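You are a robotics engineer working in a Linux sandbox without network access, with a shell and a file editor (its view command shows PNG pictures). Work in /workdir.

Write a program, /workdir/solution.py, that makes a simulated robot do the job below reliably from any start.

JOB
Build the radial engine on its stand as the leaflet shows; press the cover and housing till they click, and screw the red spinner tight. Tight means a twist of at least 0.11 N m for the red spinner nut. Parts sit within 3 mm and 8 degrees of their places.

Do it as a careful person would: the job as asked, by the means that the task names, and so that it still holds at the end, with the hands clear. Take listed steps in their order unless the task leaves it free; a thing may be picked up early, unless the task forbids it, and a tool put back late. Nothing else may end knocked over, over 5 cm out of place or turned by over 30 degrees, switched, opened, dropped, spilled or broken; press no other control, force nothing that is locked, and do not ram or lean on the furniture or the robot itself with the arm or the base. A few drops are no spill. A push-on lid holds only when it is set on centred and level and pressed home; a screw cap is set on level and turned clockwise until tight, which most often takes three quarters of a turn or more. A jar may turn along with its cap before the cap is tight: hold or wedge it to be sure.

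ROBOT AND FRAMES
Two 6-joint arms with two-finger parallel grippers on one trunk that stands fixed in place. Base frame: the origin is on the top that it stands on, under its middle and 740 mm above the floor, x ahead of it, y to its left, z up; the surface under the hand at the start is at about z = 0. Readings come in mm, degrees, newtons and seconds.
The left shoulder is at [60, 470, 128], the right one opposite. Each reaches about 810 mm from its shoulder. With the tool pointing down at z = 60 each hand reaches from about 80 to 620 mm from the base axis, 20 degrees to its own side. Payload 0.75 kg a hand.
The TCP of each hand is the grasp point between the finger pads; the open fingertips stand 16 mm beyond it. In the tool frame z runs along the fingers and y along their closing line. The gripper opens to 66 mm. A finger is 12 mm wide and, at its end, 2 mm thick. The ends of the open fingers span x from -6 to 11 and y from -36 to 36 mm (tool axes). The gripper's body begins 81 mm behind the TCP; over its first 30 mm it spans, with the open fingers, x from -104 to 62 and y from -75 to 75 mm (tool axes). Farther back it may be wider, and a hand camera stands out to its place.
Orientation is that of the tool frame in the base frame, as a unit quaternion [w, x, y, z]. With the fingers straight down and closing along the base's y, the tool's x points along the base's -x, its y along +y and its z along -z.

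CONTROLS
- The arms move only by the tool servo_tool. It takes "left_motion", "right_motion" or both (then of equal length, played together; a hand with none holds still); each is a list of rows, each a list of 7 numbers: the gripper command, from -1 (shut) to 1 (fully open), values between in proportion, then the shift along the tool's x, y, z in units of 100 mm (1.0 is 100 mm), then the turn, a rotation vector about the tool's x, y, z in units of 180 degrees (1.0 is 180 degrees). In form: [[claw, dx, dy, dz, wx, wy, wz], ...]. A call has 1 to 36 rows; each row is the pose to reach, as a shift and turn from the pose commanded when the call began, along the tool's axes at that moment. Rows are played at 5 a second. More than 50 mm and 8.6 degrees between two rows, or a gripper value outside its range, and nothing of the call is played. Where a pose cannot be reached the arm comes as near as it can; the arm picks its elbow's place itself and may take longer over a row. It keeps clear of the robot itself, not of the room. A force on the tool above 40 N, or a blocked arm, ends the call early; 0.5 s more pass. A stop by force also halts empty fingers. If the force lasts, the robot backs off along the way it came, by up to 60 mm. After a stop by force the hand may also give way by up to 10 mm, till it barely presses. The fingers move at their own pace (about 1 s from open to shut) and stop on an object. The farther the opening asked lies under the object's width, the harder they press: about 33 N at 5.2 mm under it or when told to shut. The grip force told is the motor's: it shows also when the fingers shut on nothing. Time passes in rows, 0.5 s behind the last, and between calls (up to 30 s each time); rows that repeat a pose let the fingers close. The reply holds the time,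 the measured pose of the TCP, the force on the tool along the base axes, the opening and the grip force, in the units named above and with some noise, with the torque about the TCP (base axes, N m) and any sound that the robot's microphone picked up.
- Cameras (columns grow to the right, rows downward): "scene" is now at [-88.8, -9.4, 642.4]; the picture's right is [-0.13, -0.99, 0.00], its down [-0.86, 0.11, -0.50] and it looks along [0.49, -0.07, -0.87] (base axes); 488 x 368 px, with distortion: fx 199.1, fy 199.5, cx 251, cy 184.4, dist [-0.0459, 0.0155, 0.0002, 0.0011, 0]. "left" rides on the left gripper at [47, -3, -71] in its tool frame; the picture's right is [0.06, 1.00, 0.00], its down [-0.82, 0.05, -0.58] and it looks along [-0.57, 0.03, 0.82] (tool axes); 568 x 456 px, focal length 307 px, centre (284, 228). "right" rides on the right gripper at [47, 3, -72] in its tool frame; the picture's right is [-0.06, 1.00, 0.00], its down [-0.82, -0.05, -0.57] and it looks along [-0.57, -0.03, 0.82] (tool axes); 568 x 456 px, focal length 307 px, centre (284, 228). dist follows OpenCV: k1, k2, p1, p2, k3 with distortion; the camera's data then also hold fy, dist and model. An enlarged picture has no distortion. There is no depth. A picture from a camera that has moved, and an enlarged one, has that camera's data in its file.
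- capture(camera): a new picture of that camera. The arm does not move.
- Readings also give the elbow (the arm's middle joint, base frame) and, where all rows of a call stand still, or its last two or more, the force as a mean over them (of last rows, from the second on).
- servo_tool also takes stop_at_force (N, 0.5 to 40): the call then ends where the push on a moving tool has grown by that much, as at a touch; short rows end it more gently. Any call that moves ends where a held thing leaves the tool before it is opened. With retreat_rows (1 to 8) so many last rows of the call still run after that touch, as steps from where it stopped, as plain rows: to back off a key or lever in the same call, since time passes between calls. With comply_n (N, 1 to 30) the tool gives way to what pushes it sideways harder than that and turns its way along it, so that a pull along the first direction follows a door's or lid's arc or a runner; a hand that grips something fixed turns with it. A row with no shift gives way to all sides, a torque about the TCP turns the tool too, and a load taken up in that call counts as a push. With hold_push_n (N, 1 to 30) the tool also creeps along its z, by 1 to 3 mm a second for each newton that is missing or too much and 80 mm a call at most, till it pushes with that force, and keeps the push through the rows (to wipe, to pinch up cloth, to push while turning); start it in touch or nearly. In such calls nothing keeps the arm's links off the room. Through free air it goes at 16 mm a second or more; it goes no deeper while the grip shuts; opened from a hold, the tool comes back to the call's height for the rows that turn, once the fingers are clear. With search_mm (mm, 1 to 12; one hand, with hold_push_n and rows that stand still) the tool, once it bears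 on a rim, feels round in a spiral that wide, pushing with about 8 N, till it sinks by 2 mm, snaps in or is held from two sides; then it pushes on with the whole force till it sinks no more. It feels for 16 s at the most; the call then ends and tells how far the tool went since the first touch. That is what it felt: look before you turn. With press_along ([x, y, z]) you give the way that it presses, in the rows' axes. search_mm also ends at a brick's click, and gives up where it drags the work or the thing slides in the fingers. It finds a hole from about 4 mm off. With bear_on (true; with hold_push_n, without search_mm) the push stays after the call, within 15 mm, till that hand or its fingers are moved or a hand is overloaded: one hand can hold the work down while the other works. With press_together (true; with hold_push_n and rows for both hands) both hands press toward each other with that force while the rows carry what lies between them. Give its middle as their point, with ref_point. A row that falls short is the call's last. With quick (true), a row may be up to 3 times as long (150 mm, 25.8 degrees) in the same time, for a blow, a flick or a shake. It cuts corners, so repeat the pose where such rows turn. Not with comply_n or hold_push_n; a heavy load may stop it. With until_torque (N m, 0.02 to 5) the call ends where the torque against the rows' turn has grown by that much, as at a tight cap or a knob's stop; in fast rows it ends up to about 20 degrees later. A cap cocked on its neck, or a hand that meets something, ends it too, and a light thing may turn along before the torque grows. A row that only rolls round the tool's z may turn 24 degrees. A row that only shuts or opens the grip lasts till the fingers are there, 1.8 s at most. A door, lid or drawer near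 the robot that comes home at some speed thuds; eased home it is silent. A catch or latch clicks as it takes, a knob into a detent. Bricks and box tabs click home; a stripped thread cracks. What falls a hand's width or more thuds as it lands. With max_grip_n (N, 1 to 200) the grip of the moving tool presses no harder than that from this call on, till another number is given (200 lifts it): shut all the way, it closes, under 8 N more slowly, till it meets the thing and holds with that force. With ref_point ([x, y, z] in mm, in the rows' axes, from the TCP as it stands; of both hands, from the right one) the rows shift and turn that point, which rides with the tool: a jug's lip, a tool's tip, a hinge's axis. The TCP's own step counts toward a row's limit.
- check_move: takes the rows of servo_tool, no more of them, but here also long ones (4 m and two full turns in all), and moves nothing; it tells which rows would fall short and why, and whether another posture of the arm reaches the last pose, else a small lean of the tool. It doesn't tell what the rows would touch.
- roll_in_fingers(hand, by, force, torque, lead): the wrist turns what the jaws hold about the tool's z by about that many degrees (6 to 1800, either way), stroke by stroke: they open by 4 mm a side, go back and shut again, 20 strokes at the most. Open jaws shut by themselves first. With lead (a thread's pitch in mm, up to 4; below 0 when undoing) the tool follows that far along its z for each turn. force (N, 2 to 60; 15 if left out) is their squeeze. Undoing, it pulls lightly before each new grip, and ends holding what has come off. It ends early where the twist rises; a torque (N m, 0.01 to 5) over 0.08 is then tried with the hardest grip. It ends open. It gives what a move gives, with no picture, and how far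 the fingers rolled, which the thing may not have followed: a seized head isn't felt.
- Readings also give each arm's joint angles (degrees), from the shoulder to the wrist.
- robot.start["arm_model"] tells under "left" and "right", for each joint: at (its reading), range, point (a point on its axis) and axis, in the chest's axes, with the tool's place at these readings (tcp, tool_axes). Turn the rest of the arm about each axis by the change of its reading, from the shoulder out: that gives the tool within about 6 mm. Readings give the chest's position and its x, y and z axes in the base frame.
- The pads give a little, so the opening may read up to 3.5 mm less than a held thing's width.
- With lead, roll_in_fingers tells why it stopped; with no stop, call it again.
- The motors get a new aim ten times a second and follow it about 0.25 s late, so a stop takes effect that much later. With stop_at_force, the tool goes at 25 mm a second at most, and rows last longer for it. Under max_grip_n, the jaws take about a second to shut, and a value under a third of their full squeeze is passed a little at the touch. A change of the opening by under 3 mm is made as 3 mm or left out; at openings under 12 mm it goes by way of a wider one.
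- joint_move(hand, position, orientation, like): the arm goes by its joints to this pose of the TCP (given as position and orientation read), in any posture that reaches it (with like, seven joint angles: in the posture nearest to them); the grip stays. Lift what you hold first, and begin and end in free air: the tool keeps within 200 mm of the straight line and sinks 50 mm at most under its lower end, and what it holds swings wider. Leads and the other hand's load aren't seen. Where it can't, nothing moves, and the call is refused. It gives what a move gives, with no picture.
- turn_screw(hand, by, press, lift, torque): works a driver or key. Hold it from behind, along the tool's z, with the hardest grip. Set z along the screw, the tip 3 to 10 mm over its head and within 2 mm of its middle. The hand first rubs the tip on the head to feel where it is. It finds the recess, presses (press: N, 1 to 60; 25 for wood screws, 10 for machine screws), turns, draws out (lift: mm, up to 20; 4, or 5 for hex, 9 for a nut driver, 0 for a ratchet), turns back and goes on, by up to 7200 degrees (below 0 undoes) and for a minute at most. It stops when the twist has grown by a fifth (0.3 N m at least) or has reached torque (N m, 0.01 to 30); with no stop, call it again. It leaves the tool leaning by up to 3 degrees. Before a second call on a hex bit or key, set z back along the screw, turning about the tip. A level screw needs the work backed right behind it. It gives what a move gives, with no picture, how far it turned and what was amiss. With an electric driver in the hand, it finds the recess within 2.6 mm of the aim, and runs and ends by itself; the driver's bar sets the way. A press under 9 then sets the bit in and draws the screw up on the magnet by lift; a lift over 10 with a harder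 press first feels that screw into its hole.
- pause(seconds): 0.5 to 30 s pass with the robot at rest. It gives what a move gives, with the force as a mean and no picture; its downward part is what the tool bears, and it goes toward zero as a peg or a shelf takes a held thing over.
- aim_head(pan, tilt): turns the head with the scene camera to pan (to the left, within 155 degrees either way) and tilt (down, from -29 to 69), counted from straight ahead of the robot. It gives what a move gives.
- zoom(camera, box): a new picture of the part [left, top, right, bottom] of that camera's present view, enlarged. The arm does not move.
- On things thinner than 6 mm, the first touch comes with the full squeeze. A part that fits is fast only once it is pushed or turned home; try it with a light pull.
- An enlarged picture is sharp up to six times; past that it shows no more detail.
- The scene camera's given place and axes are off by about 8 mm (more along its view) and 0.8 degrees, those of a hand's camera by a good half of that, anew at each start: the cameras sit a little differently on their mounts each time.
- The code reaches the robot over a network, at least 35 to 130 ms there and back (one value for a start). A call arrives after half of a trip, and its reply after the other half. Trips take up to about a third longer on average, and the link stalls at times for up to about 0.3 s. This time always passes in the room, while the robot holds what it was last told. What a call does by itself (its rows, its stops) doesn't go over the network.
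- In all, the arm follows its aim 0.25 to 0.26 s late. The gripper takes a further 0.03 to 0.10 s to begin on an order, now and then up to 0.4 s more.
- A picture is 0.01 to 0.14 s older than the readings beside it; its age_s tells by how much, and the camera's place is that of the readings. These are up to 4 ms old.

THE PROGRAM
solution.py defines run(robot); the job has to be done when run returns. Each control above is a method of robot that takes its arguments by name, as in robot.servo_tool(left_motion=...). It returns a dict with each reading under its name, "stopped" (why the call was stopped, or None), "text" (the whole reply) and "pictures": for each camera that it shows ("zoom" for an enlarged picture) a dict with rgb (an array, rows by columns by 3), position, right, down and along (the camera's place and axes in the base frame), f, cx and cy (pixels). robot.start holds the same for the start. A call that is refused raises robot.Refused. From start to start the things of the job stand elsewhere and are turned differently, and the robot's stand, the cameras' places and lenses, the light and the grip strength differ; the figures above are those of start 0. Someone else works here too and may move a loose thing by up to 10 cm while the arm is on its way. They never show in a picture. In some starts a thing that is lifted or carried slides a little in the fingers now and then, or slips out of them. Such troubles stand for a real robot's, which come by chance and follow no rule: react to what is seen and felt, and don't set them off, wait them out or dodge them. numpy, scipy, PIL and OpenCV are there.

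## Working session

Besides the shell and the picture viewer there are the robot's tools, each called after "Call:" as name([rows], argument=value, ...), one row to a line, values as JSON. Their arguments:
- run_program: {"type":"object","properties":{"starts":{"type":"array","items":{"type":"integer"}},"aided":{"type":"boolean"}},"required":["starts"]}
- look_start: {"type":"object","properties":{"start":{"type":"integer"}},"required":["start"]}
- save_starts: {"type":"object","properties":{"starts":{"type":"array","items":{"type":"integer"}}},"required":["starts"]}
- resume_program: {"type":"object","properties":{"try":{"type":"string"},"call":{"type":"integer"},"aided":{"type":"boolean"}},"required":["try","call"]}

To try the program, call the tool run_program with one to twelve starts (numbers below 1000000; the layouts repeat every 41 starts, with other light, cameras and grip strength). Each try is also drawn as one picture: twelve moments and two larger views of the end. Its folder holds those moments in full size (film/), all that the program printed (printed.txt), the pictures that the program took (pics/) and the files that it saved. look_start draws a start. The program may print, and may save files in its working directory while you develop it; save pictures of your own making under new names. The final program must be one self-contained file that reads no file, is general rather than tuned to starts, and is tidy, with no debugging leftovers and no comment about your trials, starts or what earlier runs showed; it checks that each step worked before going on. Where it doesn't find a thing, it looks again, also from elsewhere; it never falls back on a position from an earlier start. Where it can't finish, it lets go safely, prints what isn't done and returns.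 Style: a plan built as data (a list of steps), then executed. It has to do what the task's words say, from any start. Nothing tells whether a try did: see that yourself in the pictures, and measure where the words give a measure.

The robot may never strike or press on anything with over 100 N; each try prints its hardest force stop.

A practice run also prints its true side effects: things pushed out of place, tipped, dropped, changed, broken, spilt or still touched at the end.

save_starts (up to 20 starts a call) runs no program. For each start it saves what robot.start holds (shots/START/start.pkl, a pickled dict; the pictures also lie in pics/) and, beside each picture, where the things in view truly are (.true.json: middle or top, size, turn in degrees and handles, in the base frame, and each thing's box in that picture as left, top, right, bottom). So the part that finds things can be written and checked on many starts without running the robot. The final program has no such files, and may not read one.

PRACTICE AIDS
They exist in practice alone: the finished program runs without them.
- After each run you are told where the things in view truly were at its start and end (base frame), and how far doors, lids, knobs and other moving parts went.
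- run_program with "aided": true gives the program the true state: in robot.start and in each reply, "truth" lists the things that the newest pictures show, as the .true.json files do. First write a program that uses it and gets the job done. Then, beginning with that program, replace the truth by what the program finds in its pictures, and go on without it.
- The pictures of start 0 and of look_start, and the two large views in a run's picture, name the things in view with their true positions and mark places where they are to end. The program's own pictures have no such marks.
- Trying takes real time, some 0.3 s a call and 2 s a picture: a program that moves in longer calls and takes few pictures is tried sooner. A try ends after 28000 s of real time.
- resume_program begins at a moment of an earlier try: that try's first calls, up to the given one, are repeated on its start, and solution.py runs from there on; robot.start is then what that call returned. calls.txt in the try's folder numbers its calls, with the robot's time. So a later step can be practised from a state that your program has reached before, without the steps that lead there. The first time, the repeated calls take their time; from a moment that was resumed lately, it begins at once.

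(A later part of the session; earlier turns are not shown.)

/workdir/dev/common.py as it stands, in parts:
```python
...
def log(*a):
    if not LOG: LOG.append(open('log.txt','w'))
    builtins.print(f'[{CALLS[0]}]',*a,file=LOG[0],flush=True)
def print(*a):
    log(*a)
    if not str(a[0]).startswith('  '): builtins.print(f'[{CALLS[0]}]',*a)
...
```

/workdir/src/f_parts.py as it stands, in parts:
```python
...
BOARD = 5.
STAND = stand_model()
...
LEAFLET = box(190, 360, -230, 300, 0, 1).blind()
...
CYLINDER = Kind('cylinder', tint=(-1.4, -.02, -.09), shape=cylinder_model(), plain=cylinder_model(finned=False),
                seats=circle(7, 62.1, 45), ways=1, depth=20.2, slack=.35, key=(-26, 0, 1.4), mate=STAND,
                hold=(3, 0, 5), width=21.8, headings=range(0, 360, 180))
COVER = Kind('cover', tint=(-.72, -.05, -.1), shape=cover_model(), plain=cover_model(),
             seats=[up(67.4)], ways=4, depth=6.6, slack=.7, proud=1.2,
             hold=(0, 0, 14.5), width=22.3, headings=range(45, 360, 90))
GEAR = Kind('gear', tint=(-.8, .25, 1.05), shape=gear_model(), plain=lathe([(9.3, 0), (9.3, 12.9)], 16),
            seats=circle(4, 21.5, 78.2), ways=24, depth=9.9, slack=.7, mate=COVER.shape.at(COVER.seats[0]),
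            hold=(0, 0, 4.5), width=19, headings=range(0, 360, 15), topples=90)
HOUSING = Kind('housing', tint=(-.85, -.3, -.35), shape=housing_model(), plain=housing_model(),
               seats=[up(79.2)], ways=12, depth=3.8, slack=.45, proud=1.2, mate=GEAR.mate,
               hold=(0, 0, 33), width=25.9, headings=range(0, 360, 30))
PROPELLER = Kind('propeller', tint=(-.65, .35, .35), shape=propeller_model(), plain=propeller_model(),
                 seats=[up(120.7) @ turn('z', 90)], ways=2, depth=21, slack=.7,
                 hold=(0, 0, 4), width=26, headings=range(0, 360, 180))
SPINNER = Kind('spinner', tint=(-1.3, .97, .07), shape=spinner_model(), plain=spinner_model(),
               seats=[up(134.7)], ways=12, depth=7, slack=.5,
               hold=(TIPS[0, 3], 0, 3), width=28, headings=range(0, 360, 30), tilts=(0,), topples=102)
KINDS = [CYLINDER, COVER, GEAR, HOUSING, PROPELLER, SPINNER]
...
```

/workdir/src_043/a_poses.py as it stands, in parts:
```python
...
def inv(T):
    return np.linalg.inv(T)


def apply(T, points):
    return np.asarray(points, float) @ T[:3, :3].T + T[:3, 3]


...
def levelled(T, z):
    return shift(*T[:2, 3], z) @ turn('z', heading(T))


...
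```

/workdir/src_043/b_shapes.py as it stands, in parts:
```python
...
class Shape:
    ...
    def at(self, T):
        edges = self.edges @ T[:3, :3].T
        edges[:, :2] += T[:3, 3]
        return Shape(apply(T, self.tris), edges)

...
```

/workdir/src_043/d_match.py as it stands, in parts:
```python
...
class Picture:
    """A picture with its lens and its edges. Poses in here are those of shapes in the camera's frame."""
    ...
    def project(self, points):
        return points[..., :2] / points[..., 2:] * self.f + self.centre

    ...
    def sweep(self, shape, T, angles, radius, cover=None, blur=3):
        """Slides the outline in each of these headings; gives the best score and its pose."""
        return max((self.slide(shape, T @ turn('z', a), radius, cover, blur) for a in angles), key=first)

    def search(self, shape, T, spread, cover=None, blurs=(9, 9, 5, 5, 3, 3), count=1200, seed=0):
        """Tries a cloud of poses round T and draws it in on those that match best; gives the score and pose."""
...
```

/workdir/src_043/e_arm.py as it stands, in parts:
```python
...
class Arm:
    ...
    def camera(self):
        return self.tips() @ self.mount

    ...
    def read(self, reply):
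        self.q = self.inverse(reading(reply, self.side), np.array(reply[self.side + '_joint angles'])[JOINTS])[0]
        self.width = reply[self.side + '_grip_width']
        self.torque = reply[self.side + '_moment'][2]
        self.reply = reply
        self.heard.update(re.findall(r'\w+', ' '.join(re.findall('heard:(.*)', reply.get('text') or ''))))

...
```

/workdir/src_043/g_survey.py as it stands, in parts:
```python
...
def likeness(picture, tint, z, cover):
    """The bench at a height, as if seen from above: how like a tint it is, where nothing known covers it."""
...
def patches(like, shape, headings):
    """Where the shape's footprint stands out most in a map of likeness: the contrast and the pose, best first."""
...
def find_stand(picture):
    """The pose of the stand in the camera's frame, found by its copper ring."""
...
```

Call:
run_program(starts=[249,250,252,254], aided=true)

```text
start 249: the program ran to its end; ended at 219 s after 179 calls; force stops 0; side effects: none; picture: runs/045_start249/film.png
truly, at the start (base frame, mm): finned cylinder middle [330.0, 456.0, 16.0], turned -57.0 degrees; finned cylinder middle [462.0, 324.0, 18.0], turned -105.0 degrees; finned cylinder middle [354.0, 238.0, 18.0], turned 157.0 degrees; finned cylinder middle [473.0, 448.0, 17.0], turned 89.0 degrees; finned cylinder middle [528.0, 329.0, 16.0], turned 76.0 degrees; finned cylinder middle [342.0, 149.0, 18.0], turned -123.0 degrees; finned cylinder middle [222.0, 312.0, 18.0], turned 75.0 degrees; planet gear middle [323.0, -399.0, 12.0], turned 138.0 degrees; planet gear middle [323.0, -243.0, 12.0], turned -125.0 degrees; wooden propeller middle [176.0, -316.0, 7.0], turned -91.0 degrees; crankcase cover middle [420.0, -198.0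, 18.0], turned -117.0 degrees; blue gear housing middle [427.0, -344.0, 37.0], turned -101.0 degrees; red spinner nut middle [277.0, 250.0, 21.0], turned -138.0 degrees; engine stand middle [372.0, 15.0, 40.0], turned -90.0 degrees; cream work board middle [355.0, 15.0, 3.0], turned -90.0 degrees; radial engine leaflet middle [637.0, -39.0, 133.0], turned -91.0 degrees
truly, at the end (base frame, mm): finned cylinder middle [330.0, 456.0, 16.0], turned -57.0 degrees; finned cylinder middle [462.0, 324.0, 18.0], turned -105.0 degrees; finned cylinder middle [354.0, 238.0, 18.0], turned 157.0 degrees; finned cylinder middle [473.0, 448.0, 17.0], turned 89.0 degrees; finned cylinder middle [528.0, 329.0, 16.0], turned 76.0 degrees; finned cylinder middle [344.0, 148.0, 18.0], turned -118.0 degrees; finned cylinder middle [222.0, 312.0, 18.0], turned 75.0 degrees; planet gear middle [525.0, -371.0, 10.0], turned -108.0 degrees; planet gear middle [323.0, -399.0, 12.0], turned 138.0 degrees; planet gear middle [323.0, -243.0, 12.0], turned -125.0 degrees; wooden propeller middle [176.0, -316.0, 7.0], turned -91.0 degrees; crankcase cover middle [420.0, -198.0, 18.0], turned -117.0 degrees; blue gear housing middle [427.0, -344.0, 37.0], turned -101.0 degrees; red spinner nut middle [235.0, 96.0, 21.0], turned -130.0 degrees; grass pack middle [241.0, -655.0, 12.0], turned -91.0 degrees; putty pack middle [309.0, -655.0, 14.0], turned -90.0 degrees
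[62] drop spinner 50.20026064765313 [247.39 108.96  74.52]
[71] dropped red spinner nut [281.0, 169.0, 18.0] tilt 102 yaw -46.0
[83] now red spinner nut [281.0, 169.0, 18.0] tilt 102 yaw -46.0
[100] seat cost 3925.8858245159117
[108] put down spinner [244.4  100.51   5.     0.     0.    59.3 ]
[112] now red spinner nut [228.0, 98.0, 21.0] tilt 0 yaw -163.0
[129] drop spinner 50.17264381890728 [244.66  99.11  75.17]
[138] dropped red spinner nut [290.0, 185.0, 18.0] tilt 102 yaw -38.0
[150] now red spinner nut [290.0, 185.0, 18.0] tilt 102 yaw -38.0
[167] seat cost 3857.706395824473
[175] put down spinner [245.3  100.62   5.     0.     0.    79.33]
[179] now red spinner nut [235.0, 96.0, 21.0] tilt 0 yaw -130.0
[179] The engine is built.
[179] end t 219.2 real 187

start 250: the program ran to its end; ended at 331 s after 249 calls; force stops 0; side effects: none; picture: runs/045_start250/film.png
truly, at the start (base frame, mm): finned cylinder middle [538.0, 364.0, 16.0], turned 163.0 degrees; finned cylinder middle [508.0, 436.0, 17.0], turned 108.0 degrees; finned cylinder middle [413.0, 204.0, 18.0], turned -143.0 degrees; finned cylinder middle [382.0, 363.0, 18.0], turned -166.0 degrees; finned cylinder middle [331.0, 286.0, 18.0], turned -18.0 degrees; finned cylinder middle [341.0, 172.0, 18.0], turned 73.0 degrees; finned cylinder middle [243.0, 363.0, 18.0], turned 142.0 degrees; planet gear middle [344.0, -107.0, 12.0], turned -44.0 degrees; planet gear middle [485.0, -283.0, 12.0], turned -131.0 degrees; planet gear middle [381.0, -337.0, 12.0], turned 159.0 degrees; planet gear middle [343.0, -394.0, 12.0], turned -96.0 degrees; wooden propeller middle [244.0, -371.0, 12.0], turned 84.0 degrees; crankcase cover middle [445.0, -190.0, 18.0], turned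 -90.0 degrees; blue gear housing middle [499.0, -369.0, 37.0], turned -123.0 degrees; red spinner nut middle [213.0, 264.0, 21.0], turned -16.0 degrees; engine stand middle [372.0, 15.0, 40.0], turned -90.0 degrees
truly, at the end (base frame, mm): finned cylinder middle [538.0, 364.0, 16.0], turned 163.0 degrees; finned cylinder middle [508.0, 436.0, 17.0], turned 108.0 degrees; finned cylinder middle [413.0, 204.0, 18.0], turned -143.0 degrees; finned cylinder middle [382.0, 363.0, 18.0], turned -166.0 degrees; finned cylinder middle [331.0, 286.0, 18.0], turned -18.0 degrees; finned cylinder middle [341.0, 172.0, 18.0], turned 73.0 degrees; finned cylinder middle [243.0, 363.0, 18.0], turned 142.0 degrees; planet gear middle [344.0, -107.0, 12.0], turned -44.0 degrees; planet gear middle [485.0, -283.0, 12.0], turned -131.0 degrees; planet gear middle [381.0, -337.0, 12.0], turned 159.0 degrees; planet gear middle [343.0, -394.0, 12.0], turned -96.0 degrees; wooden propeller middle [244.0, -371.0, 12.0], turned 84.0 degrees; crankcase cover middle [445.0, -190.0, 18.0], turned -90.0 degrees; blue gear housing middle [499.0, -369.0, 37.0], turned -123.0 degrees; red spinner nut middle [227.0, 93.0, 21.0], turned -145.0 degrees; grass pack middle [241.0, -655.0, 12.0], turned -91.0 degrees
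[62] drop spinner 50.25777161666526 [247.18 113.05  66.96]
[71] dropped red spinner nut [235.0, 99.0, 19.0] tilt 87 yaw -24.0
[83] now red spinner nut [235.0, 99.0, 19.0] tilt 87 yaw -24.0
[105] seat cost 4260.549149838701
[113] put down spinner [238.87 102.02   5.     0.     0.    59.92]
[117] now red spinner nut [253.0, 142.0, 18.0] tilt 102 yaw 107.0
[117] NOT FOUND spinner
[123] Trouble: the spinner is not where it was.
[123] failed: topple spinner
[161] Trouble: there is no place to put the spinner down.
[161] failed: topple spinner
[171] put down spinner [239.33 103.24   5.     0.     0.    59.36]
[197] drop spinner 49.85239903642526 [247.4  113.05  75.07]
[206] dropped red spinner nut [209.0, 114.0, 18.0] tilt 102 yaw -42.0
[218] now red spinner nut [209.0, 114.0, 18.0] tilt 102 yaw -42.0
[237] seat cost 3872.379533673663
[245] put down spinner [239.36 101.94   5.     0.     0.    40.31]
[249] now red spinner nut [227.0, 93.0, 21.0] tilt 0 yaw -145.0
[249] The engine is built.
[249] end t 331.0 real 281

start 252: the program ran to its end; ended at 282 s after 220 calls; force stops 5, the hardest at 50 N; side effects: none; picture: runs/045_start252/film.png
truly, at the start (base frame, mm): finned cylinder middle [501.0, 333.0, 18.0], turned -122.0 degrees; finned cylinder middle [359.0, 426.0, 18.0], turned -48.0 degrees; finned cylinder middle [463.0, 183.0, 18.0], turned -84.0 degrees; finned cylinder middle [358.0, 298.0, 18.0], turned 119.0 degrees; finned cylinder middle [489.0, 453.0, 16.0], turned 138.0 degrees; finned cylinder middle [394.0, 181.0, 18.0], turned 2.0 degrees; finned cylinder middle [280.0, 429.0, 18.0], turned 101.0 degrees; planet gear middle [485.0, 76.0, 12.0], turned -135.0 degrees; planet gear middle [524.0, -275.0, 10.0],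 turned -116.0 degrees; planet gear middle [315.0, -301.0, 12.0], turned -63.0 degrees; planet gear middle [463.0, -419.0, 10.0], turned 70.0 degrees; wooden propeller middle [236.0, -181.0, 12.0], turned 21.0 degrees; crankcase cover middle [440.0, -166.0, 18.0], turned 39.0 degrees; blue gear housing middle [412.0, -311.0, 37.0], turned 149.0 degrees; red spinner nut middle [203.0, 128.0, 21.0], turned 106.0 degrees; engine stand middle [372.0, 15.0, 40.0], turned -90.0 degrees
truly, at the end (base frame, mm): finned cylinder middle [501.0, 333.0, 18.0], turned -122.0 degrees; finned cylinder middle [359.0, 426.0, 18.0], turned -48.0 degrees; finned cylinder middle [81.0, 152.0, 13.0], turned -62.0 degrees; finned cylinder middle [294.0, 350.0, 18.0], turned 40.0 degrees; finned cylinder middle [489.0, 453.0, 16.0], turned 138.0 degrees; finned cylinder middle [339.0, 192.0, 18.0], turned 108.0 degrees; finned cylinder middle [280.0, 429.0, 18.0], turned 101.0 degrees; planet gear middle [485.0, 76.0, 12.0], turned -135.0 degrees; planet gear middle [524.0, -275.0, 10.0], turned -116.0 degrees; planet gear middle [315.0, -301.0, 12.0], turned -63.0 degrees; planet gear middle [463.0, -419.0, 10.0], turned 70.0 degrees; wooden propeller middle [236.0, -181.0, 12.0], turned 21.0 degrees; crankcase cover middle [440.0, -166.0, 18.0], turned 39.0 degrees; blue gear housing middle [412.0, -311.0, 37.0], turned 149.0 degrees; red spinner nut middle [313.0, 158.0, 18.0], turned 45.0 degrees; red tray middle [300.0, 665.0, 14.0], turned -90.0 degrees
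[62] drop spinner 49.81986460077067 [242.12 113.38  75.24]
[71] dropped red spinner nut [265.0, 59.0, 18.0] tilt 102 yaw -77.0
[83] now red spinner nut [265.0, 59.0, 18.0] tilt 102 yaw -77.0
[108] seat cost 3670.3700683747093
[118] put down spinner [243.55 167.06   5.     0.     0.    80.1 ]
[122] now red spinner nut [237.0, 145.0, 21.0] tilt 0 yaw -9.0
[139] drop spinner 50.026511149432494 [245.22 126.19  75.62]
[148] dropped red spinner nut [363.0, 104.0, 18.0] tilt 102 yaw 131.0
[172] now red spinner nut [363.0, 104.0, 18.0] tilt 102 yaw 131.0
[200] seat cost 3754.0746833655344
[216] put down spinner [250.88 167.33   5.     0.     0.    80.64]
[220] now red spinner nut [313.0, 158.0, 18.0] tilt 102 yaw 45.0
[220] NOT FOUND spinner
[220] The engine is built.
[220] end t 281.5 real 267

start 254: the program ran to its end; ended at 426 s after 272 calls; force stops 0; side effects: none; picture: runs/045_start254/film.png
truly, at the start (base frame, mm): finned cylinder middle [493.0, 461.0, 16.0], turned -66.0 degrees; finned cylinder middle [315.0, 293.0, 18.0], turned 46.0 degrees; finned cylinder middle [448.0, 171.0, 18.0], turned 22.0 degrees; finned cylinder middle [354.0, 420.0, 18.0], turned 25.0 degrees; finned cylinder middle [583.0, 383.0, 13.0], turned -134.0 degrees; finned cylinder middle [497.0, 109.0, 18.0], turned -91.0 degrees; finned cylinder middle [70.0, 174.0, 13.0], turned -131.0 degrees; planet gear middle [330.0, 172.0, 12.0], turned 17.0 degrees; planet gear middle [359.0, -384.0, 12.0], turned -154.0 degrees; planet gear middle [533.0, -244.0, 7.0], turned 73.0 degrees; planet gear middle [312.0, -349.0, 12.0], turned 124.0 degrees; wooden propeller middle [197.0, -212.0, 12.0], turned -58.0 degrees; crankcase cover middle [430.0, -205.0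, 18.0], turned -179.0 degrees; blue gear housing middle [455.0, -404.0, 37.0], turned -131.0 degrees; red spinner nut middle [249.0, 105.0, 21.0], turned -154.0 degrees; engine stand middle [372.0, 15.0, 40.0], turned -90.0 degrees
truly, at the end (base frame, mm): finned cylinder middle [493.0, 461.0, 16.0], turned -66.0 degrees; finned cylinder middle [315.0, 293.0, 18.0], turned 46.0 degrees; finned cylinder middle [448.0, 171.0, 18.0], turned 22.0 degrees; finned cylinder middle [354.0, 420.0, 18.0], turned 25.0 degrees; finned cylinder middle [583.0, 383.0, 13.0], turned -134.0 degrees; finned cylinder middle [497.0, 109.0, 18.0], turned -91.0 degrees; finned cylinder middle [70.0, 174.0, 13.0], turned -131.0 degrees; planet gear middle [330.0, 172.0, 12.0], turned 17.0 degrees; planet gear middle [359.0, -384.0, 12.0], turned -154.0 degrees; planet gear middle [312.0, -349.0, 12.0], turned 124.0 degrees; wooden propeller middle [197.0, -212.0, 12.0], turned -58.0 degrees; crankcase cover middle [430.0, -205.0, 18.0], turned -179.0 degrees; blue gear housing middle [455.0, -404.0, 37.0], turned -131.0 degrees; red spinner nut middle [235.0, 96.0, 21.0], turned -124.0 degrees; grass pack middle [241.0, -655.0, 12.0], turned -91.0 degrees; putty pack middle [309.0, -655.0, 14.0], turned -90.0 degrees
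[94] drop spinner 50.19961852130756 [247.04 102.95  75.06]
[103] dropped red spinner nut [243.0, 87.0, 18.0] tilt 102 yaw 142.0
[147] now red spinner nut [243.0, 87.0, 18.0] tilt 102 yaw 142.0
[166] seat cost 3960.6833522658903
[174] put down spinner [232.1   93.19   5.     0.     0.    41.09]
[178] now red spinner nut [234.0, 95.0, 21.0] tilt 0 yaw -80.0
[192] drop spinner 50.033729970349995 [242.78 103.45  73.9 ]
[201] dropped red spinner nut [169.0, -21.0, 13.0] tilt 102 yaw 33.0
[241] now red spinner nut [169.0, -21.0, 13.0] tilt 102 yaw 33.0
[260] seat cost 3737.802266912716
[268] put down spinner [232.92  93.12   5.     0.     0.    20.59]
[272] now red spinner nut [235.0, 96.0, 21.0] tilt 0 yaw -124.0
[272] The engine is built.
[272] end t 425.6 real 342
```

```bash
cd /workdir && awk '/STEP topple spinner2|STEP topple spinner t/{n++} n>=2' runs/045_start252/log.txt | grep -v "true \|SAYS \['stops so far[^,]*, the hardest at [0-9]* N'\]" | cut -c1-250 | head -70; echo; grep -v "true \|calibrate stand" runs/045_start254/log.txt | cut -c1-200 | head -30
```

```text
[122] STEP topple spinner t 155.3 real 139
[122]   CHOOSE spinner [243.55 167.06   5.     0.     0.    80.1 ] seat 0 left grasp 30 0
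[125]       locate spinner 0.88
[125]   CHOOSE spinner [241.76 154.85   5.01   0.    -0.46  80.54] seat 0 left grasp 30 0
[128]       locate spinner 0.88
[128]   CHOOSE spinner [241.44 154.71   5.12   0.17  -0.35  70.38] seat 0 left grasp 30 0
[130]    home_in [ 0.3  -0.47 -0.7  -0.18  0.18  0.25] [ 0.  -2.1  2.8]
[132]    home_in [ 0.09  0.16  0.44  0.05 -0.04 -0.04] [-0.5 -2.3  3.4]
[133]    grip (0,) 25.9
[137]       see_load spinner 0.76
[137]    held [  3.62  -2.9    1.43   0.25  -0.13 -40.15] 25.9
[139] drop spinner 50.026511149432494 [245.22 126.19  75.62]
[141]    grip (35.9,) 35.9
[148] dropped red spinner nut [363.0, 104.0, 18.0] tilt 102 yaw 131.0
[158]    found {'spinner': 1} stand [374.87  25.35   0.     0.     0.     0.04]
[158]        cylinder [284. 439.   5.   0.   0. 100.]
[158]        cylinder [398. 191.   5.   0.   0.  -0.]
[158]        cylinder [466. 193.   5.   0.   0. -80.]
[158]        cylinder [362. 435.   5.   0.   0. -50.]
[158]        cylinder [ 504.  344.    5.   -0.   -0. -120.]
[158]        cylinder [360. 304.   5.   0.   0. 120.]
[158]        cylinder [486. 455.   5.   0.   0. 130.]
[158]        cover [ 445. -156.    5.    0.    0.   40.]
[158]        gear [488.  87.   5.   0.   0.   0.]
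[158]        gear [ 319. -290.    5.    0.    0.   -0.]
[158]        gear [ 523. -262.    5.    0.    0.   -0.]
[158]        gear [ 465. -404.    5.    0.    0.    0.]
[158]        housing [ 417. -300.    5.    0.    0.   -0.]
[158]        propeller [ 241. -170.    5.    0.    0.   22.]
[160]    found {'spinner': 1} stand [374.87  25.35   0.     0.     0.     0.04]
[160]        cylinder [284. 439.   5.   0.   0. 100.]
[160]        cylinder [398. 191.   5.   0.   0.  -0.]
[160]        cylinder [466. 193.   5.   0.   0. -80.]
[160]        cylinder [362. 435.   5.   0.   0. -50.]
[160]        cylinder [ 504.  344.    5.   -0.   -0. -120.]
[160]        cylinder [360. 304.   5.   0.   0. 120.]
[160]        cylinder [486. 455.   5.   0.   0. 130.]
[160]        cover [ 445. -156.    5.    0.    0.   40.]
[160]        gear [488.  87.   5.   0.   0.   0.]
[160]        gear [ 319. -290.    5.    0.    0.   -0.]
[160]        gear [ 523. -262.    5.    0.    0.   -0.]
[160]        gear [ 465. -404.    5.    0.    0.    0.]
[160]        housing [ 417. -300.    5.    0.    0.   -0.]
[160]        propeller [ 241. -170.    5.    0.    0.   22.]
[164]    found {'spinner': 1} stand [374.87  25.35   0.     0.     0.     0.04]
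[164]        cylinder [284. 439.   5.   0.   0. 100.]
[164]        cylinder [398. 191.   5.   0.   0.  -0.]
[164]        cylinder [466. 193.   5.   0.   0. -80.]
[164]        cylinder [362. 435.   5.   0.   0. -50.]
[164]        cylinder [ 504.  344.    5.   -0.   -0. -120.]
[164]        cylinder [360. 304.   5.   0.   0. 120.]
[164]        cylinder [486. 455.   5.   0.   0. 130.]
[164]        cover [ 445. -156.    5.    0.    0.   40.]
[164]        gear [488.  87.   5.   0.   0.   0.]
[164]        gear [ 319. -290.    5.    0.    0.   -0.]
[164]        gear [ 523. -262.    5.    0.    0.   -0.]
[164]        gear [ 465. -404.    5.    0.    0.    0.]
[164]        housing [ 417. -300.    5.    0.    0.   -0.]
[164]        propeller [ 241. -170.    5.    0.    0.   22.]
[168]    found all stand [374.87  25.35   0.     0.     0.     0.04]
[168] STEP up spinner t 217.6 real 191
[172] now red spinner nut [363.0, 104.0, 18.0] tilt 102 yaw 131.0
[172]   CHOOSE spinner [366.7  114.55   5.     0.     0.     0.11] seat 0 left grasp 90 0
[175]       locate spinner 0.68
[175]   CHOOSE spinner [380.06 123.21  21.26 119.29  40.56 -96.39] seat 0 left grasp 240 -62
[178]       locate spinner 0.81
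[178]   CHOOSE spinner [380.76 123.88  21.2  119.01  24.89 -88.25] seat 0 left grasp 60 62
[181]       locate spinner 0.65
[181]   CHOOSE spinner [380.42 123.38  21.49 118.53  24.33 -88.47] seat 0 left grasp 60 62
[185]    home_in [-0.26  1.05 -0.77  0.19  0.05 -0.2 ] [ 0.  -2.2  2.2]

[0] STEP find the stand and the parts t 0.0 real 0
[14]    found {'cylinder': 2} stand [362.76   5.97   0.     0.     0.     0.74]
[14]        cylinder [487. 101.   5.  -0.  -0. -90.]
[14]        cylinder [438. 163.   5.   0.   0.  20.]
[14]        cylinder [  59.  160.    5.   -0.   -0. -130.]
[14]        cylinder [475. 450.   5.   0.   0. -60.]
[14]        cylinder [ 563.  372.    5.   -0.   -0. -130.]
[14]        cover [ 426. -214.    5.    0.    0.    8.]
[14]        gear [ 356. -393.    5.    0.    0.   -0.]
[14]        gear [ 309. -359.    5.    0.    0.   -0.]
[14]        gear [ 523. -249.    5.    0.    0.    0.]
[14]        gear [321. 162.   5.   0.   0.  -0.]
[14]        housing [ 454. -413.    5.    0.    0.   -0.]
[14]        propeller [ 192. -223.    5.    0.    0.  122.]
[14]        spinner [238.  94.   5.   0.   0.   0.]
[14] STEP calibrate the right arm t 9.9 real 14
[29]    calibrated ('right',) [-0.54 -0.21 -0.12  5.1   0.33  2.76] [  2.72 -18.66   0.56] [-0.2   0.13 -0.07 -0.18  0.27  0.01]
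[29] STEP calibrate the left arm t 35.8 real 33
[46]    calibrated ('left',) [-0.26  0.12 -0.53 -0.59  1.44  2.  ] [ -8.35 -11.75  -1.36] [-0.16 -0.04 -0.01 -0.04  0.24 -0.02]
[46] STEP look for hidden parts t 63.5 real 54
[48]    found {'cylinder': 2} stand [362.76   5.97   0.     0.     0.     0.74]
[48]        cylinder [487. 101.   5.  -0.  -0. -90.]
[48]        cylinder [438. 163.   5.   0.   0.  20.]
[48]        cylinder [  59.  160.    5.   -0.   -0. -130.]
[48]        cylinder [475. 450.   5.   0.   0. -60.]
[48]        cylinder [ 563.  372.    5.   -0.   -0. -130.]
[48]        cover [ 426. -214.    5.    0.    0.    8.]
[48]        gear [ 356. -393.    5.    0.    0.   -0.]
[48]        gear [ 309. -359.    5.    0.    0.   -0.]
[48]        gear [ 523. -249.    5.    0.    0.    0.]
```

View /workdir/runs/045_start252/film.png

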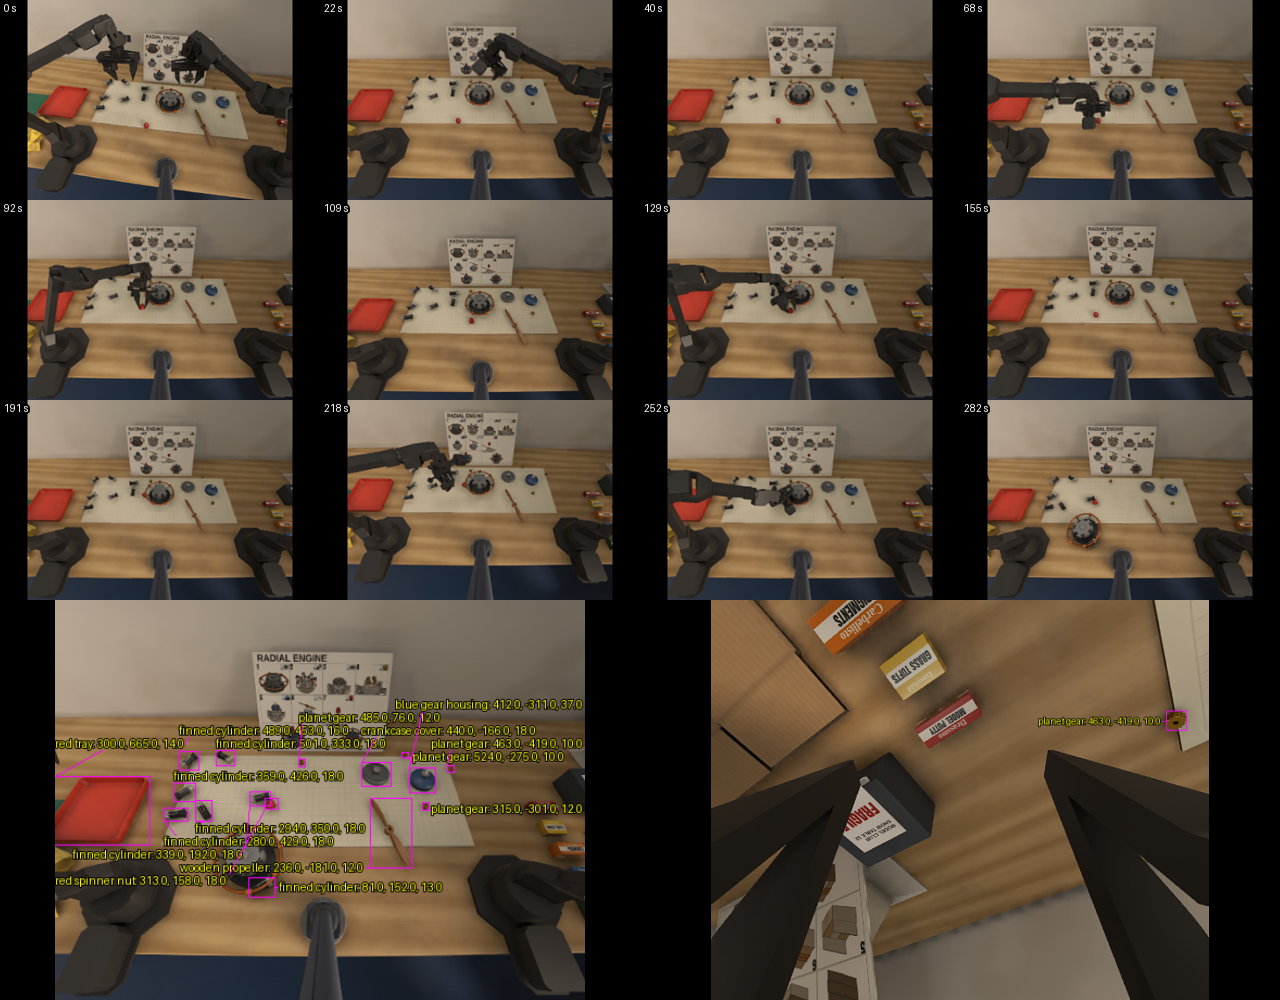

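```bash
cd /workdir && ls runs/045_start254/pan*.png | head; grep "found \|STEP" runs/045_start254/log.txt | cut -c1-150 | head -40; grep -c "" /dev/null; for d in runs/04[0-3]*; do grep -m1 "found " $d/log.txt | grep -v "found all" | sed "s#^#$d #" | cut -c1-120; done
```

```text
runs/045_start254/pan0014.png
runs/045_start254/pan0113.png
runs/045_start254/pan0211.png
[0] STEP find the stand and the parts t 0.0 real 0
[14]    found {'cylinder': 2} stand [362.76   5.97   0.     0.     0.     0.74]
[14] STEP calibrate the right arm t 9.9 real 14
[29] STEP calibrate the left arm t 35.8 real 33
[46] STEP look for hidden parts t 63.5 real 54
[48]    found {'cylinder': 2} stand [362.76   5.97   0.     0.     0.     0.74]
[52]    found {'cylinder': 2} stand [362.76   5.97   0.     0.     0.     0.74]
[56]    found {'cylinder': 2} stand [362.76   5.97   0.     0.     0.     0.74]
[60]    found {'cylinder': 2} stand [362.76   5.97   0.     0.     0.     0.74]
[64]    found {'cylinder': 2} stand [362.76   5.97   0.     0.     0.     0.74]
[68]    found {'cylinder': 2} stand [362.76   5.97   0.     0.     0.     0.74]
[72]    found {'cylinder': 2} stand [362.76   5.97   0.     0.     0.     0.74]
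[76]    found {'cylinder': 2} stand [362.76   5.97   0.     0.     0.     0.74]
[76] STEP topple spinner t 121.0 real 92
[113]    found {'cylinder': 2} stand [362.43   5.24   0.     0.     0.     0.69]
[115]    found {'cylinder': 2} stand [362.43   5.24   0.     0.     0.     0.69]
[119]    found {'cylinder': 2} stand [362.43   5.24   0.     0.     0.     0.69]
[123]    found {'cylinder': 2} stand [362.43   5.24   0.     0.     0.     0.69]
[127]    found {'cylinder': 1} stand [362.43   5.24   0.     0.     0.     0.69]
[131]    found {'cylinder': 1} stand [362.43   5.24   0.     0.     0.     0.69]
[135]    found {'cylinder': 1} stand [362.43   5.24   0.     0.     0.     0.69]
[139]    found {'cylinder': 1} stand [362.43   5.24   0.     0.     0.     0.69]
[143]    found {'cylinder': 1} stand [362.43   5.24   0.     0.     0.     0.69]
[143] STEP up spinner t 227.5 real 174
[178] STEP topple spinner t 283.0 real 217
[211]    found {'cylinder': 1} stand [363.38   6.66   0.     0.     0.     0.68]
[213]    found {'cylinder': 1} stand [363.38   6.66   0.     0.     0.     0.68]
[217]    found {'cylinder': 1} stand [363.38   6.66   0.     0.     0.     0.68]
[221]    found {'cylinder': 1} stand [363.38   6.66   0.     0.     0.     0.68]
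[225]    found {'cylinder': 1} stand [363.38   6.66   0.     0.     0.     0.68]
[229]    found {'cylinder': 1} stand [363.38   6.66   0.     0.     0.     0.68]
[233]    found {'cylinder': 1} stand [363.38   6.66   0.     0.     0.     0.68]
[237]    found all stand [363.38   6.66   0.     0.     0.     0.68]
[237] STEP up spinner t 375.6 real 297
0
runs/041_start177 [14]    found {'cover': 1} stand [382.85  10.9    0.     0.     0.    -0.1 ]
```

View /workdir/runs/045_start254/pan0014.png

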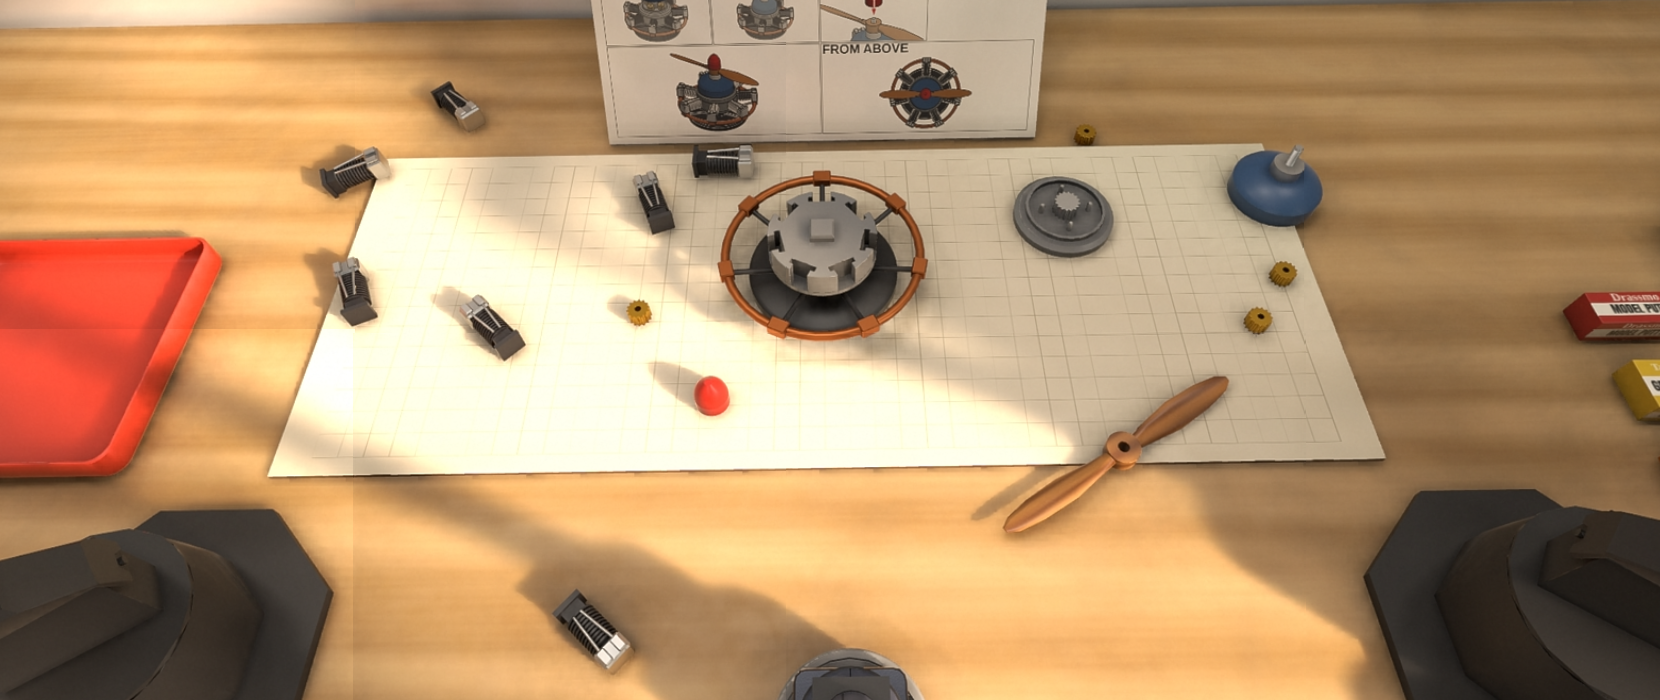

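```bash
cd /workdir && ls pans | wc -l; ls pans | head -5; ls shots | wc -l; ls shots | tr '\n' ' '; ls runs/*/pan*.png | wc -l; ls -d runs/0[3-4]* | sed 's/.*start//' | sort -n | uniq | wc -l; sed -n 1,60p dev/v2.py; ls runs/045_start254/pics | head -30
```

```text
22
14.json
14.png
15.json
15.png
18.json
20
0 1 10 11 12 13 14 15 16 17 18 19 2 3 4 5 6 7 8 9 232
82
exec(open('/workdir/dev/lib.py').read())
log=pickle.load(open('runs/023_start2/views.pkl','rb'))
K={k.name:k for k in KINDS}; ims=[]
for name,T,cam,ft,pics in log:
    for d in (pics[:1] if name=='propeller' else pics[1:]):
        p=Picture(d); ims.append(cv2.resize(draw(p,K[name].shape,inv(cam)@T,gamma=1),None,fx=.75,fy=.75,interpolation=cv2.INTER_AREA))
tile(ims,4)
000_left.json
000_left.png
000_right.json
000_right.png
000_scene.json
000_scene.png
007_scene.json
007_scene.png
008_zoom.json
008_zoom.png
009_zoom.json
009_zoom.png
010_zoom.json
010_zoom.png
011_zoom.json
011_zoom.png
012_zoom.json
012_zoom.png
013_zoom.json
013_zoom.png
014_zoom.json
014_zoom.png
015_zoom.json
015_zoom.png
018_right.json
018_right.png
019_zoom.json
019_zoom.png
021_right.json
021_right.png
```

```bash
cd /workdir && cat > dev/bench.py <<'E'
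import glob,json,sys,pickle,os,re
import numpy as np,cv2
src=''.join(open(f).read() for f in sorted(glob.glob(os.environ.get('SRC','/workdir/src')+'/[a-y]_*.py')))
exec(src)
np.set_printoptions(precision=2,suppress=True,linewidth=200)
NAMES={'finned cylinder':CYLINDER,'planet gear':GEAR,'crankcase cover':COVER,'blue gear housing':HOUSING,'wooden propeller':PROPELLER,'red spinner nut':SPINNER}
def firsts():
    seen={}
    for f in sorted(glob.glob('/workdir/runs/*/pan001[0-9].json')):
        if json.load(open(f)).get('truth'): seen[int(re.search(r'start(\d+)',f)[1])]=f
    return seen
def load(f):
    d=json.load(open(f)); d['rgb']=cv2.imread(f[:-4]+'png')[:,:,::-1].copy(); p=Picture(d)
    c=f[:-4]+'cam.pkl'
    if not os.path.exists(c):
        seen=find_stand(p); stand=levelled(p.camera@seen,0); pickle.dump((stand,stand@inv(seen)),open(c,'wb'))
    stand,p.camera=pickle.load(open(c,'rb'))
    T=[]
    for t in d['truth']:
        if t['name'] in NAMES: T.append((NAMES[t['name']],apply(stand,np.array(t['centre'])-[370.3,15.1,0]),t['yaw']))
    return p,stand,T
E
cat > dev/b1.py <<'E'
exec(open('/workdir/dev/bench.py').read())
F=firsts(); print(len(F),sorted(F))
p,stand,T=load(F[254]); cover=(STAND+LEAFLET).at(inv(p.camera)@stand)
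colours=p.smooth[::4,::4].reshape(-1,3); colours=colours[colours.max(1)<=max(250,np.median(colours.max(1)))]
white=np.median(colours[colours.min(1)>=np.percentile(colours.min(1),85)],0); print(white)
for kind in KINDS:
    like=likeness(p,kind.tint,BOARD+min(kind.height,30)/2,cover); world=inv(p.camera)
    angles={1:(-10,0,10,170,180,190),2:range(-8,9,2),4:range(0,90,8)}.get(kind.ways,[0])
    for contrast,P in islice(patches(like,kind.shape,range(0,180,10) if kind.ways<4 else [0]),24):
        score,seen=p.sweep(kind.plain,world@P,angles,8*p.f/(world@P)[2,3],cover)
        d=min(np.hypot(*(c[:2]-P[:2,3])) for k,c,_ in T if k is kind)
        print(kind.name,P[:2,3],f'{contrast:.2f} {score:.2f} {contrast*score:.3f}','TRUE' if d<15 else '')
for k,c,_ in T:
    if k is CYLINDER:
        u,v=p.project(apply(inv(p.camera),c)).astype(int); col=np.median(p.smooth[v-8:v+8,u-8:u+8].reshape(-1,3),0); r,g,b=np.log((col+8)/(white+8)); print(c,col,np.array([g,r-g,g-b]))
E
OMP_NUM_THREADS=1 python3 dev/b1.py
```

```text
76 [2, 14, 15, 18, 19, 41, 42, 44, 47, 48, 49, 50, 51, 52, 83, 86, 87, 88, 89, 91, 92, 93, 94, 95, 96, 123, 124, 125, 126, 127, 131, 132, 137, 138, 139, 140, 142, 166, 167, 169, 170, 171, 174, 175, 176, 177, 182, 205, 206, 207, 208, 209, 210, 211, 212, 213, 214, 215, 216, 217, 218, 219, 220, 221, 222, 223, 224, 246, 247, 248, 249, 250, 251, 252, 253, 254]
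[204.66 184.65 156.1 ]
cylinder [ 140. -510.] 0.60 0.13 0.078 
cylinder [ 140. -452.] 0.58 0.09 0.054 
cylinder [  74. -394.] 0.53 0.05 0.026 
cylinder [128. 484.] 0.51 0.13 0.068 
cylinder [486. 104.] 0.51 0.49 0.251 TRUE
cylinder [432. 160.] 0.50 0.50 0.249 TRUE
cylinder [126. 428.] 0.50 0.09 0.047 
cylinder [  40. -398.] 0.48 0.08 0.038 
cylinder [ 98. 562.] 0.47 0.13 0.061 
cylinder [ 72. 460.] 0.45 0.05 0.024 
cylinder [ 34. 370.] 0.44 0.04 0.019 
cylinder [  86. -488.] 0.41 0.06 0.023 
cylinder [ 90. 382.] 0.36 0.04 0.015 
cylinder [478. 456.] 0.31 0.50 0.156 TRUE
cylinder [ 62. 162.] 0.30 0.57 0.172 TRUE
cylinder [  32. -530.] 0.29 0.08 0.024 
cylinder [570. 378.] 0.29 0.46 0.135 TRUE
cylinder [  50. -516.] 0.29 0.09 0.026 
cylinder [ 30. -14.] 0.29 0.18 0.053 
cylinder [338. 410.] 0.26 0.43 0.114 TRUE
cylinder [ 444. -200.] 0.25 0.20 0.051 
cylinder [300. 282.] 0.23 0.44 0.104 TRUE
cylinder [ 386. -208.] 0.22 0.20 0.045 
cylinder [ 108. -560.] 0.19 0.09 0.018 
cover [ 420. -210.] 0.75 0.47 0.350 TRUE
cover [ 30. -12.] 0.28 0.09 0.026 
cover [100. 388.] 0.21 0.02 0.005 
cover [494.  92.] 0.17 0.18 0.031 
cover [  30. -506.] 0.15 0.06 0.010 
gear [ 356. -392.] 0.67 0.66 0.444 TRUE
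gear [ 526. -250.] 0.62 0.62 0.390 TRUE
gear [ 308. -358.] 0.62 0.66 0.407 TRUE
gear [320. 162.] 0.42 0.65 0.275 TRUE
housing [ 450. -408.] 0.71 0.55 0.394 TRUE
propeller [ 194. -224.] 0.54 0.55 0.295 TRUE
propeller [260. 530.] 0.33 0.22 0.074 
propeller [160. 538.] 0.25 0.21 0.052 
propeller [160. 404.] 0.17 0.24 0.041 
propeller [160. 378.] 0.17 0.20 0.034 
propeller [ 526. -374.] 0.15 0.26 0.040 
propeller [ 530. -316.] 0.15 0.26 0.040 
spinner [362. 566.] 0.45 0.10 0.047 
spinner [198. 570.] 0.44 0.23 0.101 
spinner [238.  92.] 0.35 0.58 0.204 TRUE
spinner [320. 566.] 0.31 0.08 0.023 
spinner [256. 564.] 0.29 0.08 0.024 
[479.74 453.4   16.  ] [68.67 59.45 52.53] [-1.05  0.03 -0.05]
[303.93 283.11  18.  ] [71.74 62.12 54.4 ] [-1.01  0.03 -0.04]
[438.5  162.84  18.  ] [55.88 49.4  44.54] [-1.21  0.01 -0.07]
[341.28 410.61  18.  ] [66.57 56.55 49.88] [-1.09  0.05 -0.05]
[570.74 376.57  13.  ] [70.31 60.71 52.02] [-1.03  0.03 -0.03]
[488.29 101.48  18.  ] [48.81 44.9  41.14] [-1.29 -0.03 -0.09]
[ 60.49 160.95  13.  ] [65.76 60.74 56.07] [-1.03 -0.03 -0.09]
```

```bash
cd /workdir && cat > dev/b2.py <<'E'
exec(open('/workdir/dev/bench.py').read())
F=firsts(); out=[]; half=int(sys.argv[1])
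for s in sorted(F)[half::2]:
    p,stand,T=load(F[s]); cover=(STAND+LEAFLET).at(inv(p.camera)@stand); world=inv(p.camera)
    for kind in KINDS:
        like=likeness(p,kind.tint,BOARD+min(kind.height,30)/2,cover); hit=set()
        angles={1:(-10,0,10,170,180,190),2:range(-8,9,2),4:range(0,90,8)}.get(kind.ways,[0])
        for n,(contrast,P) in enumerate(islice(patches(like,kind.shape,range(0,180,10) if kind.ways<4 else [0]),40)):
            score,seen=p.sweep(kind.plain,world@P,angles,8*p.f/(world@P)[2,3],cover)
            ds=[(np.hypot(*(c[:2]-P[:2,3])),i) for i,(k,c,_) in enumerate(T) if k is kind]; d,i=min(ds+[(999,-1)])
            other=min(np.hypot(*(c[:2]-P[:2,3])) for k,c,_ in T)
            tag='true' if d<18 and i not in hit else 'dup' if d<kind.radius+8 else 'other' if other<45 else 'false'
            if tag=='true': hit.add(i)
            out.append((s,kind.name,n,contrast,score,tag,P[:2,3]))
        for i,(k,c,_) in enumerate(T):
            if k is kind and i not in hit: out.append((s,kind.name,-1,0,0,'missed',c[:2]))
pickle.dump(out,open(f'/tmp/b2_{half}.pkl','wb'))
E
cat > dev/b2s.py <<'E'
import pickle,numpy as np
np.set_printoptions(precision=2,suppress=True,linewidth=200)
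R=pickle.load(open('/tmp/b2_0.pkl','rb'))+pickle.load(open('/tmp/b2_1.pkl','rb'))
for k in ['cylinder','cover','gear','housing','propeller','spinner']:
    t=[r for r in R if r[1]==k and r[5]=='true']
    print(k,len(t),'rank max',max(r[2] for r in t),'contrast',np.sort([r[3] for r in t])[:6],'score',np.sort([r[4] for r in t])[:6])
    print('   weakest',[(r[0],round(float(r[3]),2),round(r[4],2)) for r in sorted(t,key=lambda r:r[3]*r[4])[:6]])
    print('   missed',[(r[0],r[6].round()) for r in R if r[1]==k and r[5]=='missed'])
    for tag in('false','other'):
        f=[r for r in R if r[1]==k and r[5]==tag]
        print('  ',tag,len(f),[(r[0],round(float(r[3]),2),round(r[4],2),*r[6].astype(int).tolist()) for r in sorted(f,key=lambda r:-r[4])[:6]])
E
export OMP_NUM_THREADS=1; time (python3 dev/b2.py 0 & python3 dev/b2.py 1; wait); python3 dev/b2s.py
```

```text
cylinder 532 rank max 21 contrast [0.23 0.26 0.29 0.3  0.31 0.32] score [0.32 0.33 0.34 0.34 0.34 0.35]
   weakest [(254, 0.23, 0.44), (254, 0.26, 0.43), (254, 0.29, 0.46), (137, 0.32, 0.45), (140, 0.34, 0.42), (219, 0.32, 0.46)]
   missed []
   false 1312 [(92, 0.32, 0.23, 30, -10), (131, 0.18, 0.23, 32, 22), (131, 0.19, 0.23, 32, -2), (182, 0.32, 0.23, 46, 2), (51, 0.3, 0.23, 34, 6), (127, 0.42, 0.22, 38, 6)]
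   other 242 [(95, 0.31, 0.3, 448, -204), (131, 0.28, 0.29, 436, -220), (14, 0.28, 0.29, 448, -218), (218, 0.27, 0.28, 458, -202), (166, 0.25, 0.28, 450, -202), (49, 0.28, 0.28, 448, -212)]
cover 76 rank max 10 contrast [0.17 0.59 0.61 0.64 0.66 0.67] score [0.45 0.45 0.45 0.45 0.45 0.45]
   weakest [(177, 0.17, 0.47), (248, 0.59, 0.45), (131, 0.61, 0.48), (208, 0.66, 0.46), (51, 0.64, 0.49), (252, 0.67, 0.48)]
   missed []
   false 135 [(50, 0.34, 0.32, 30, 8), (48, 0.36, 0.31, 30, -4), (177, 0.23, 0.3, 30, -2), (182, 0.32, 0.3, 30, 12), (211, 0.34, 0.29, 30, 14), (139, 0.32, 0.29, 30, -2)]
   other 66 [(216, 0.16, 0.23, 456, 410), (42, 0.19, 0.22, 454, 296), (49, 0.2, 0.22, 502, 110), (131, 0.24, 0.21, 482, 112), (247, 0.2, 0.21, 462, 284), (83, 0.18, 0.21, 464, 298)]
gear 292 rank max 3 contrast [0.42 0.49 0.49 0.5  0.52 0.54] score [0.34 0.34 0.38 0.39 0.4  0.41]
   weakest [(208, 0.57, 0.34), (167, 0.7, 0.34), (126, 0.54, 0.46), (44, 0.71, 0.38), (254, 0.42, 0.65), (167, 0.55, 0.51)]
   missed []
   false 12 [(246, 0.7, 0.62, 468, -254), (182, 0.76, 0.52, 532, -264), (208, 0.5, 0.49, 492, 50), (170, 0.73, 0.48, 518, -278), (92, 0.74, 0.47, 520, -256), (249, 0.52, 0.47, 488, 50)]
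   other 0 []
housing 76 rank max 0 contrast [0.59 0.62 0.64 0.65 0.65 0.66] score [0.44 0.45 0.45 0.46 0.46 0.46]
   weakest [(177, 0.59, 0.47), (2, 0.64, 0.46), (125, 0.66, 0.45), (248, 0.65, 0.46), (220, 0.69, 0.44), (166, 0.62, 0.49)]
   missed []
   false 0 []
   other 0 []
propeller 76 rank max 0 contrast [0.38 0.4  0.4  0.41 0.41 0.41] score [0.45 0.46 0.47 0.49 0.49 0.49]
   weakest [(177, 0.4, 0.47), (224, 0.41, 0.49), (48, 0.4, 0.49), (142, 0.38, 0.51), (253, 0.44, 0.45), (123, 0.41, 0.5)]
   missed []
   false 1217 [(170, 0.18, 0.42, 520, -120), (222, 0.18, 0.41, 524, -14), (15, 0.22, 0.41, 524, -60), (2, 0.18, 0.41, 524, -10), (125, 0.17, 0.41, 532, 24), (170, 0.18, 0.41, 520, -80)]
   other 42 [(248, 0.29, 0.38, 528, -120), (2, 0.21, 0.38, 526, -132), (125, 0.2, 0.38, 538, -100), (166, 0.24, 0.38, 514, -110), (207, 0.23, 0.38, 526, -106), (223, 0.17, 0.31, 544, -260)]
spinner 76 rank max 2 contrast [0.35 0.36 0.37 0.41 0.42 0.43] score [0.4  0.4  0.41 0.45 0.49 0.49]
   weakest [(175, 0.36, 0.4), (254, 0.35, 0.58), (221, 0.41, 0.57), (50, 0.43, 0.55), (220, 0.44, 0.54), (214, 0.44, 0.54)]
   missed []
   false 306 [(177, 0.32, 0.27, 226, 574), (127, 0.36, 0.26, 402, 568), (126, 0.46, 0.25, 220, 578), (124, 0.45, 0.24, 228, 578), (14, 0.36, 0.24, 206, 574), (175, 0.39, 0.24, 222, 578)]
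   other 0 []
real	1m20.567s
user	2m31.728s
sys	0m6.573s
```

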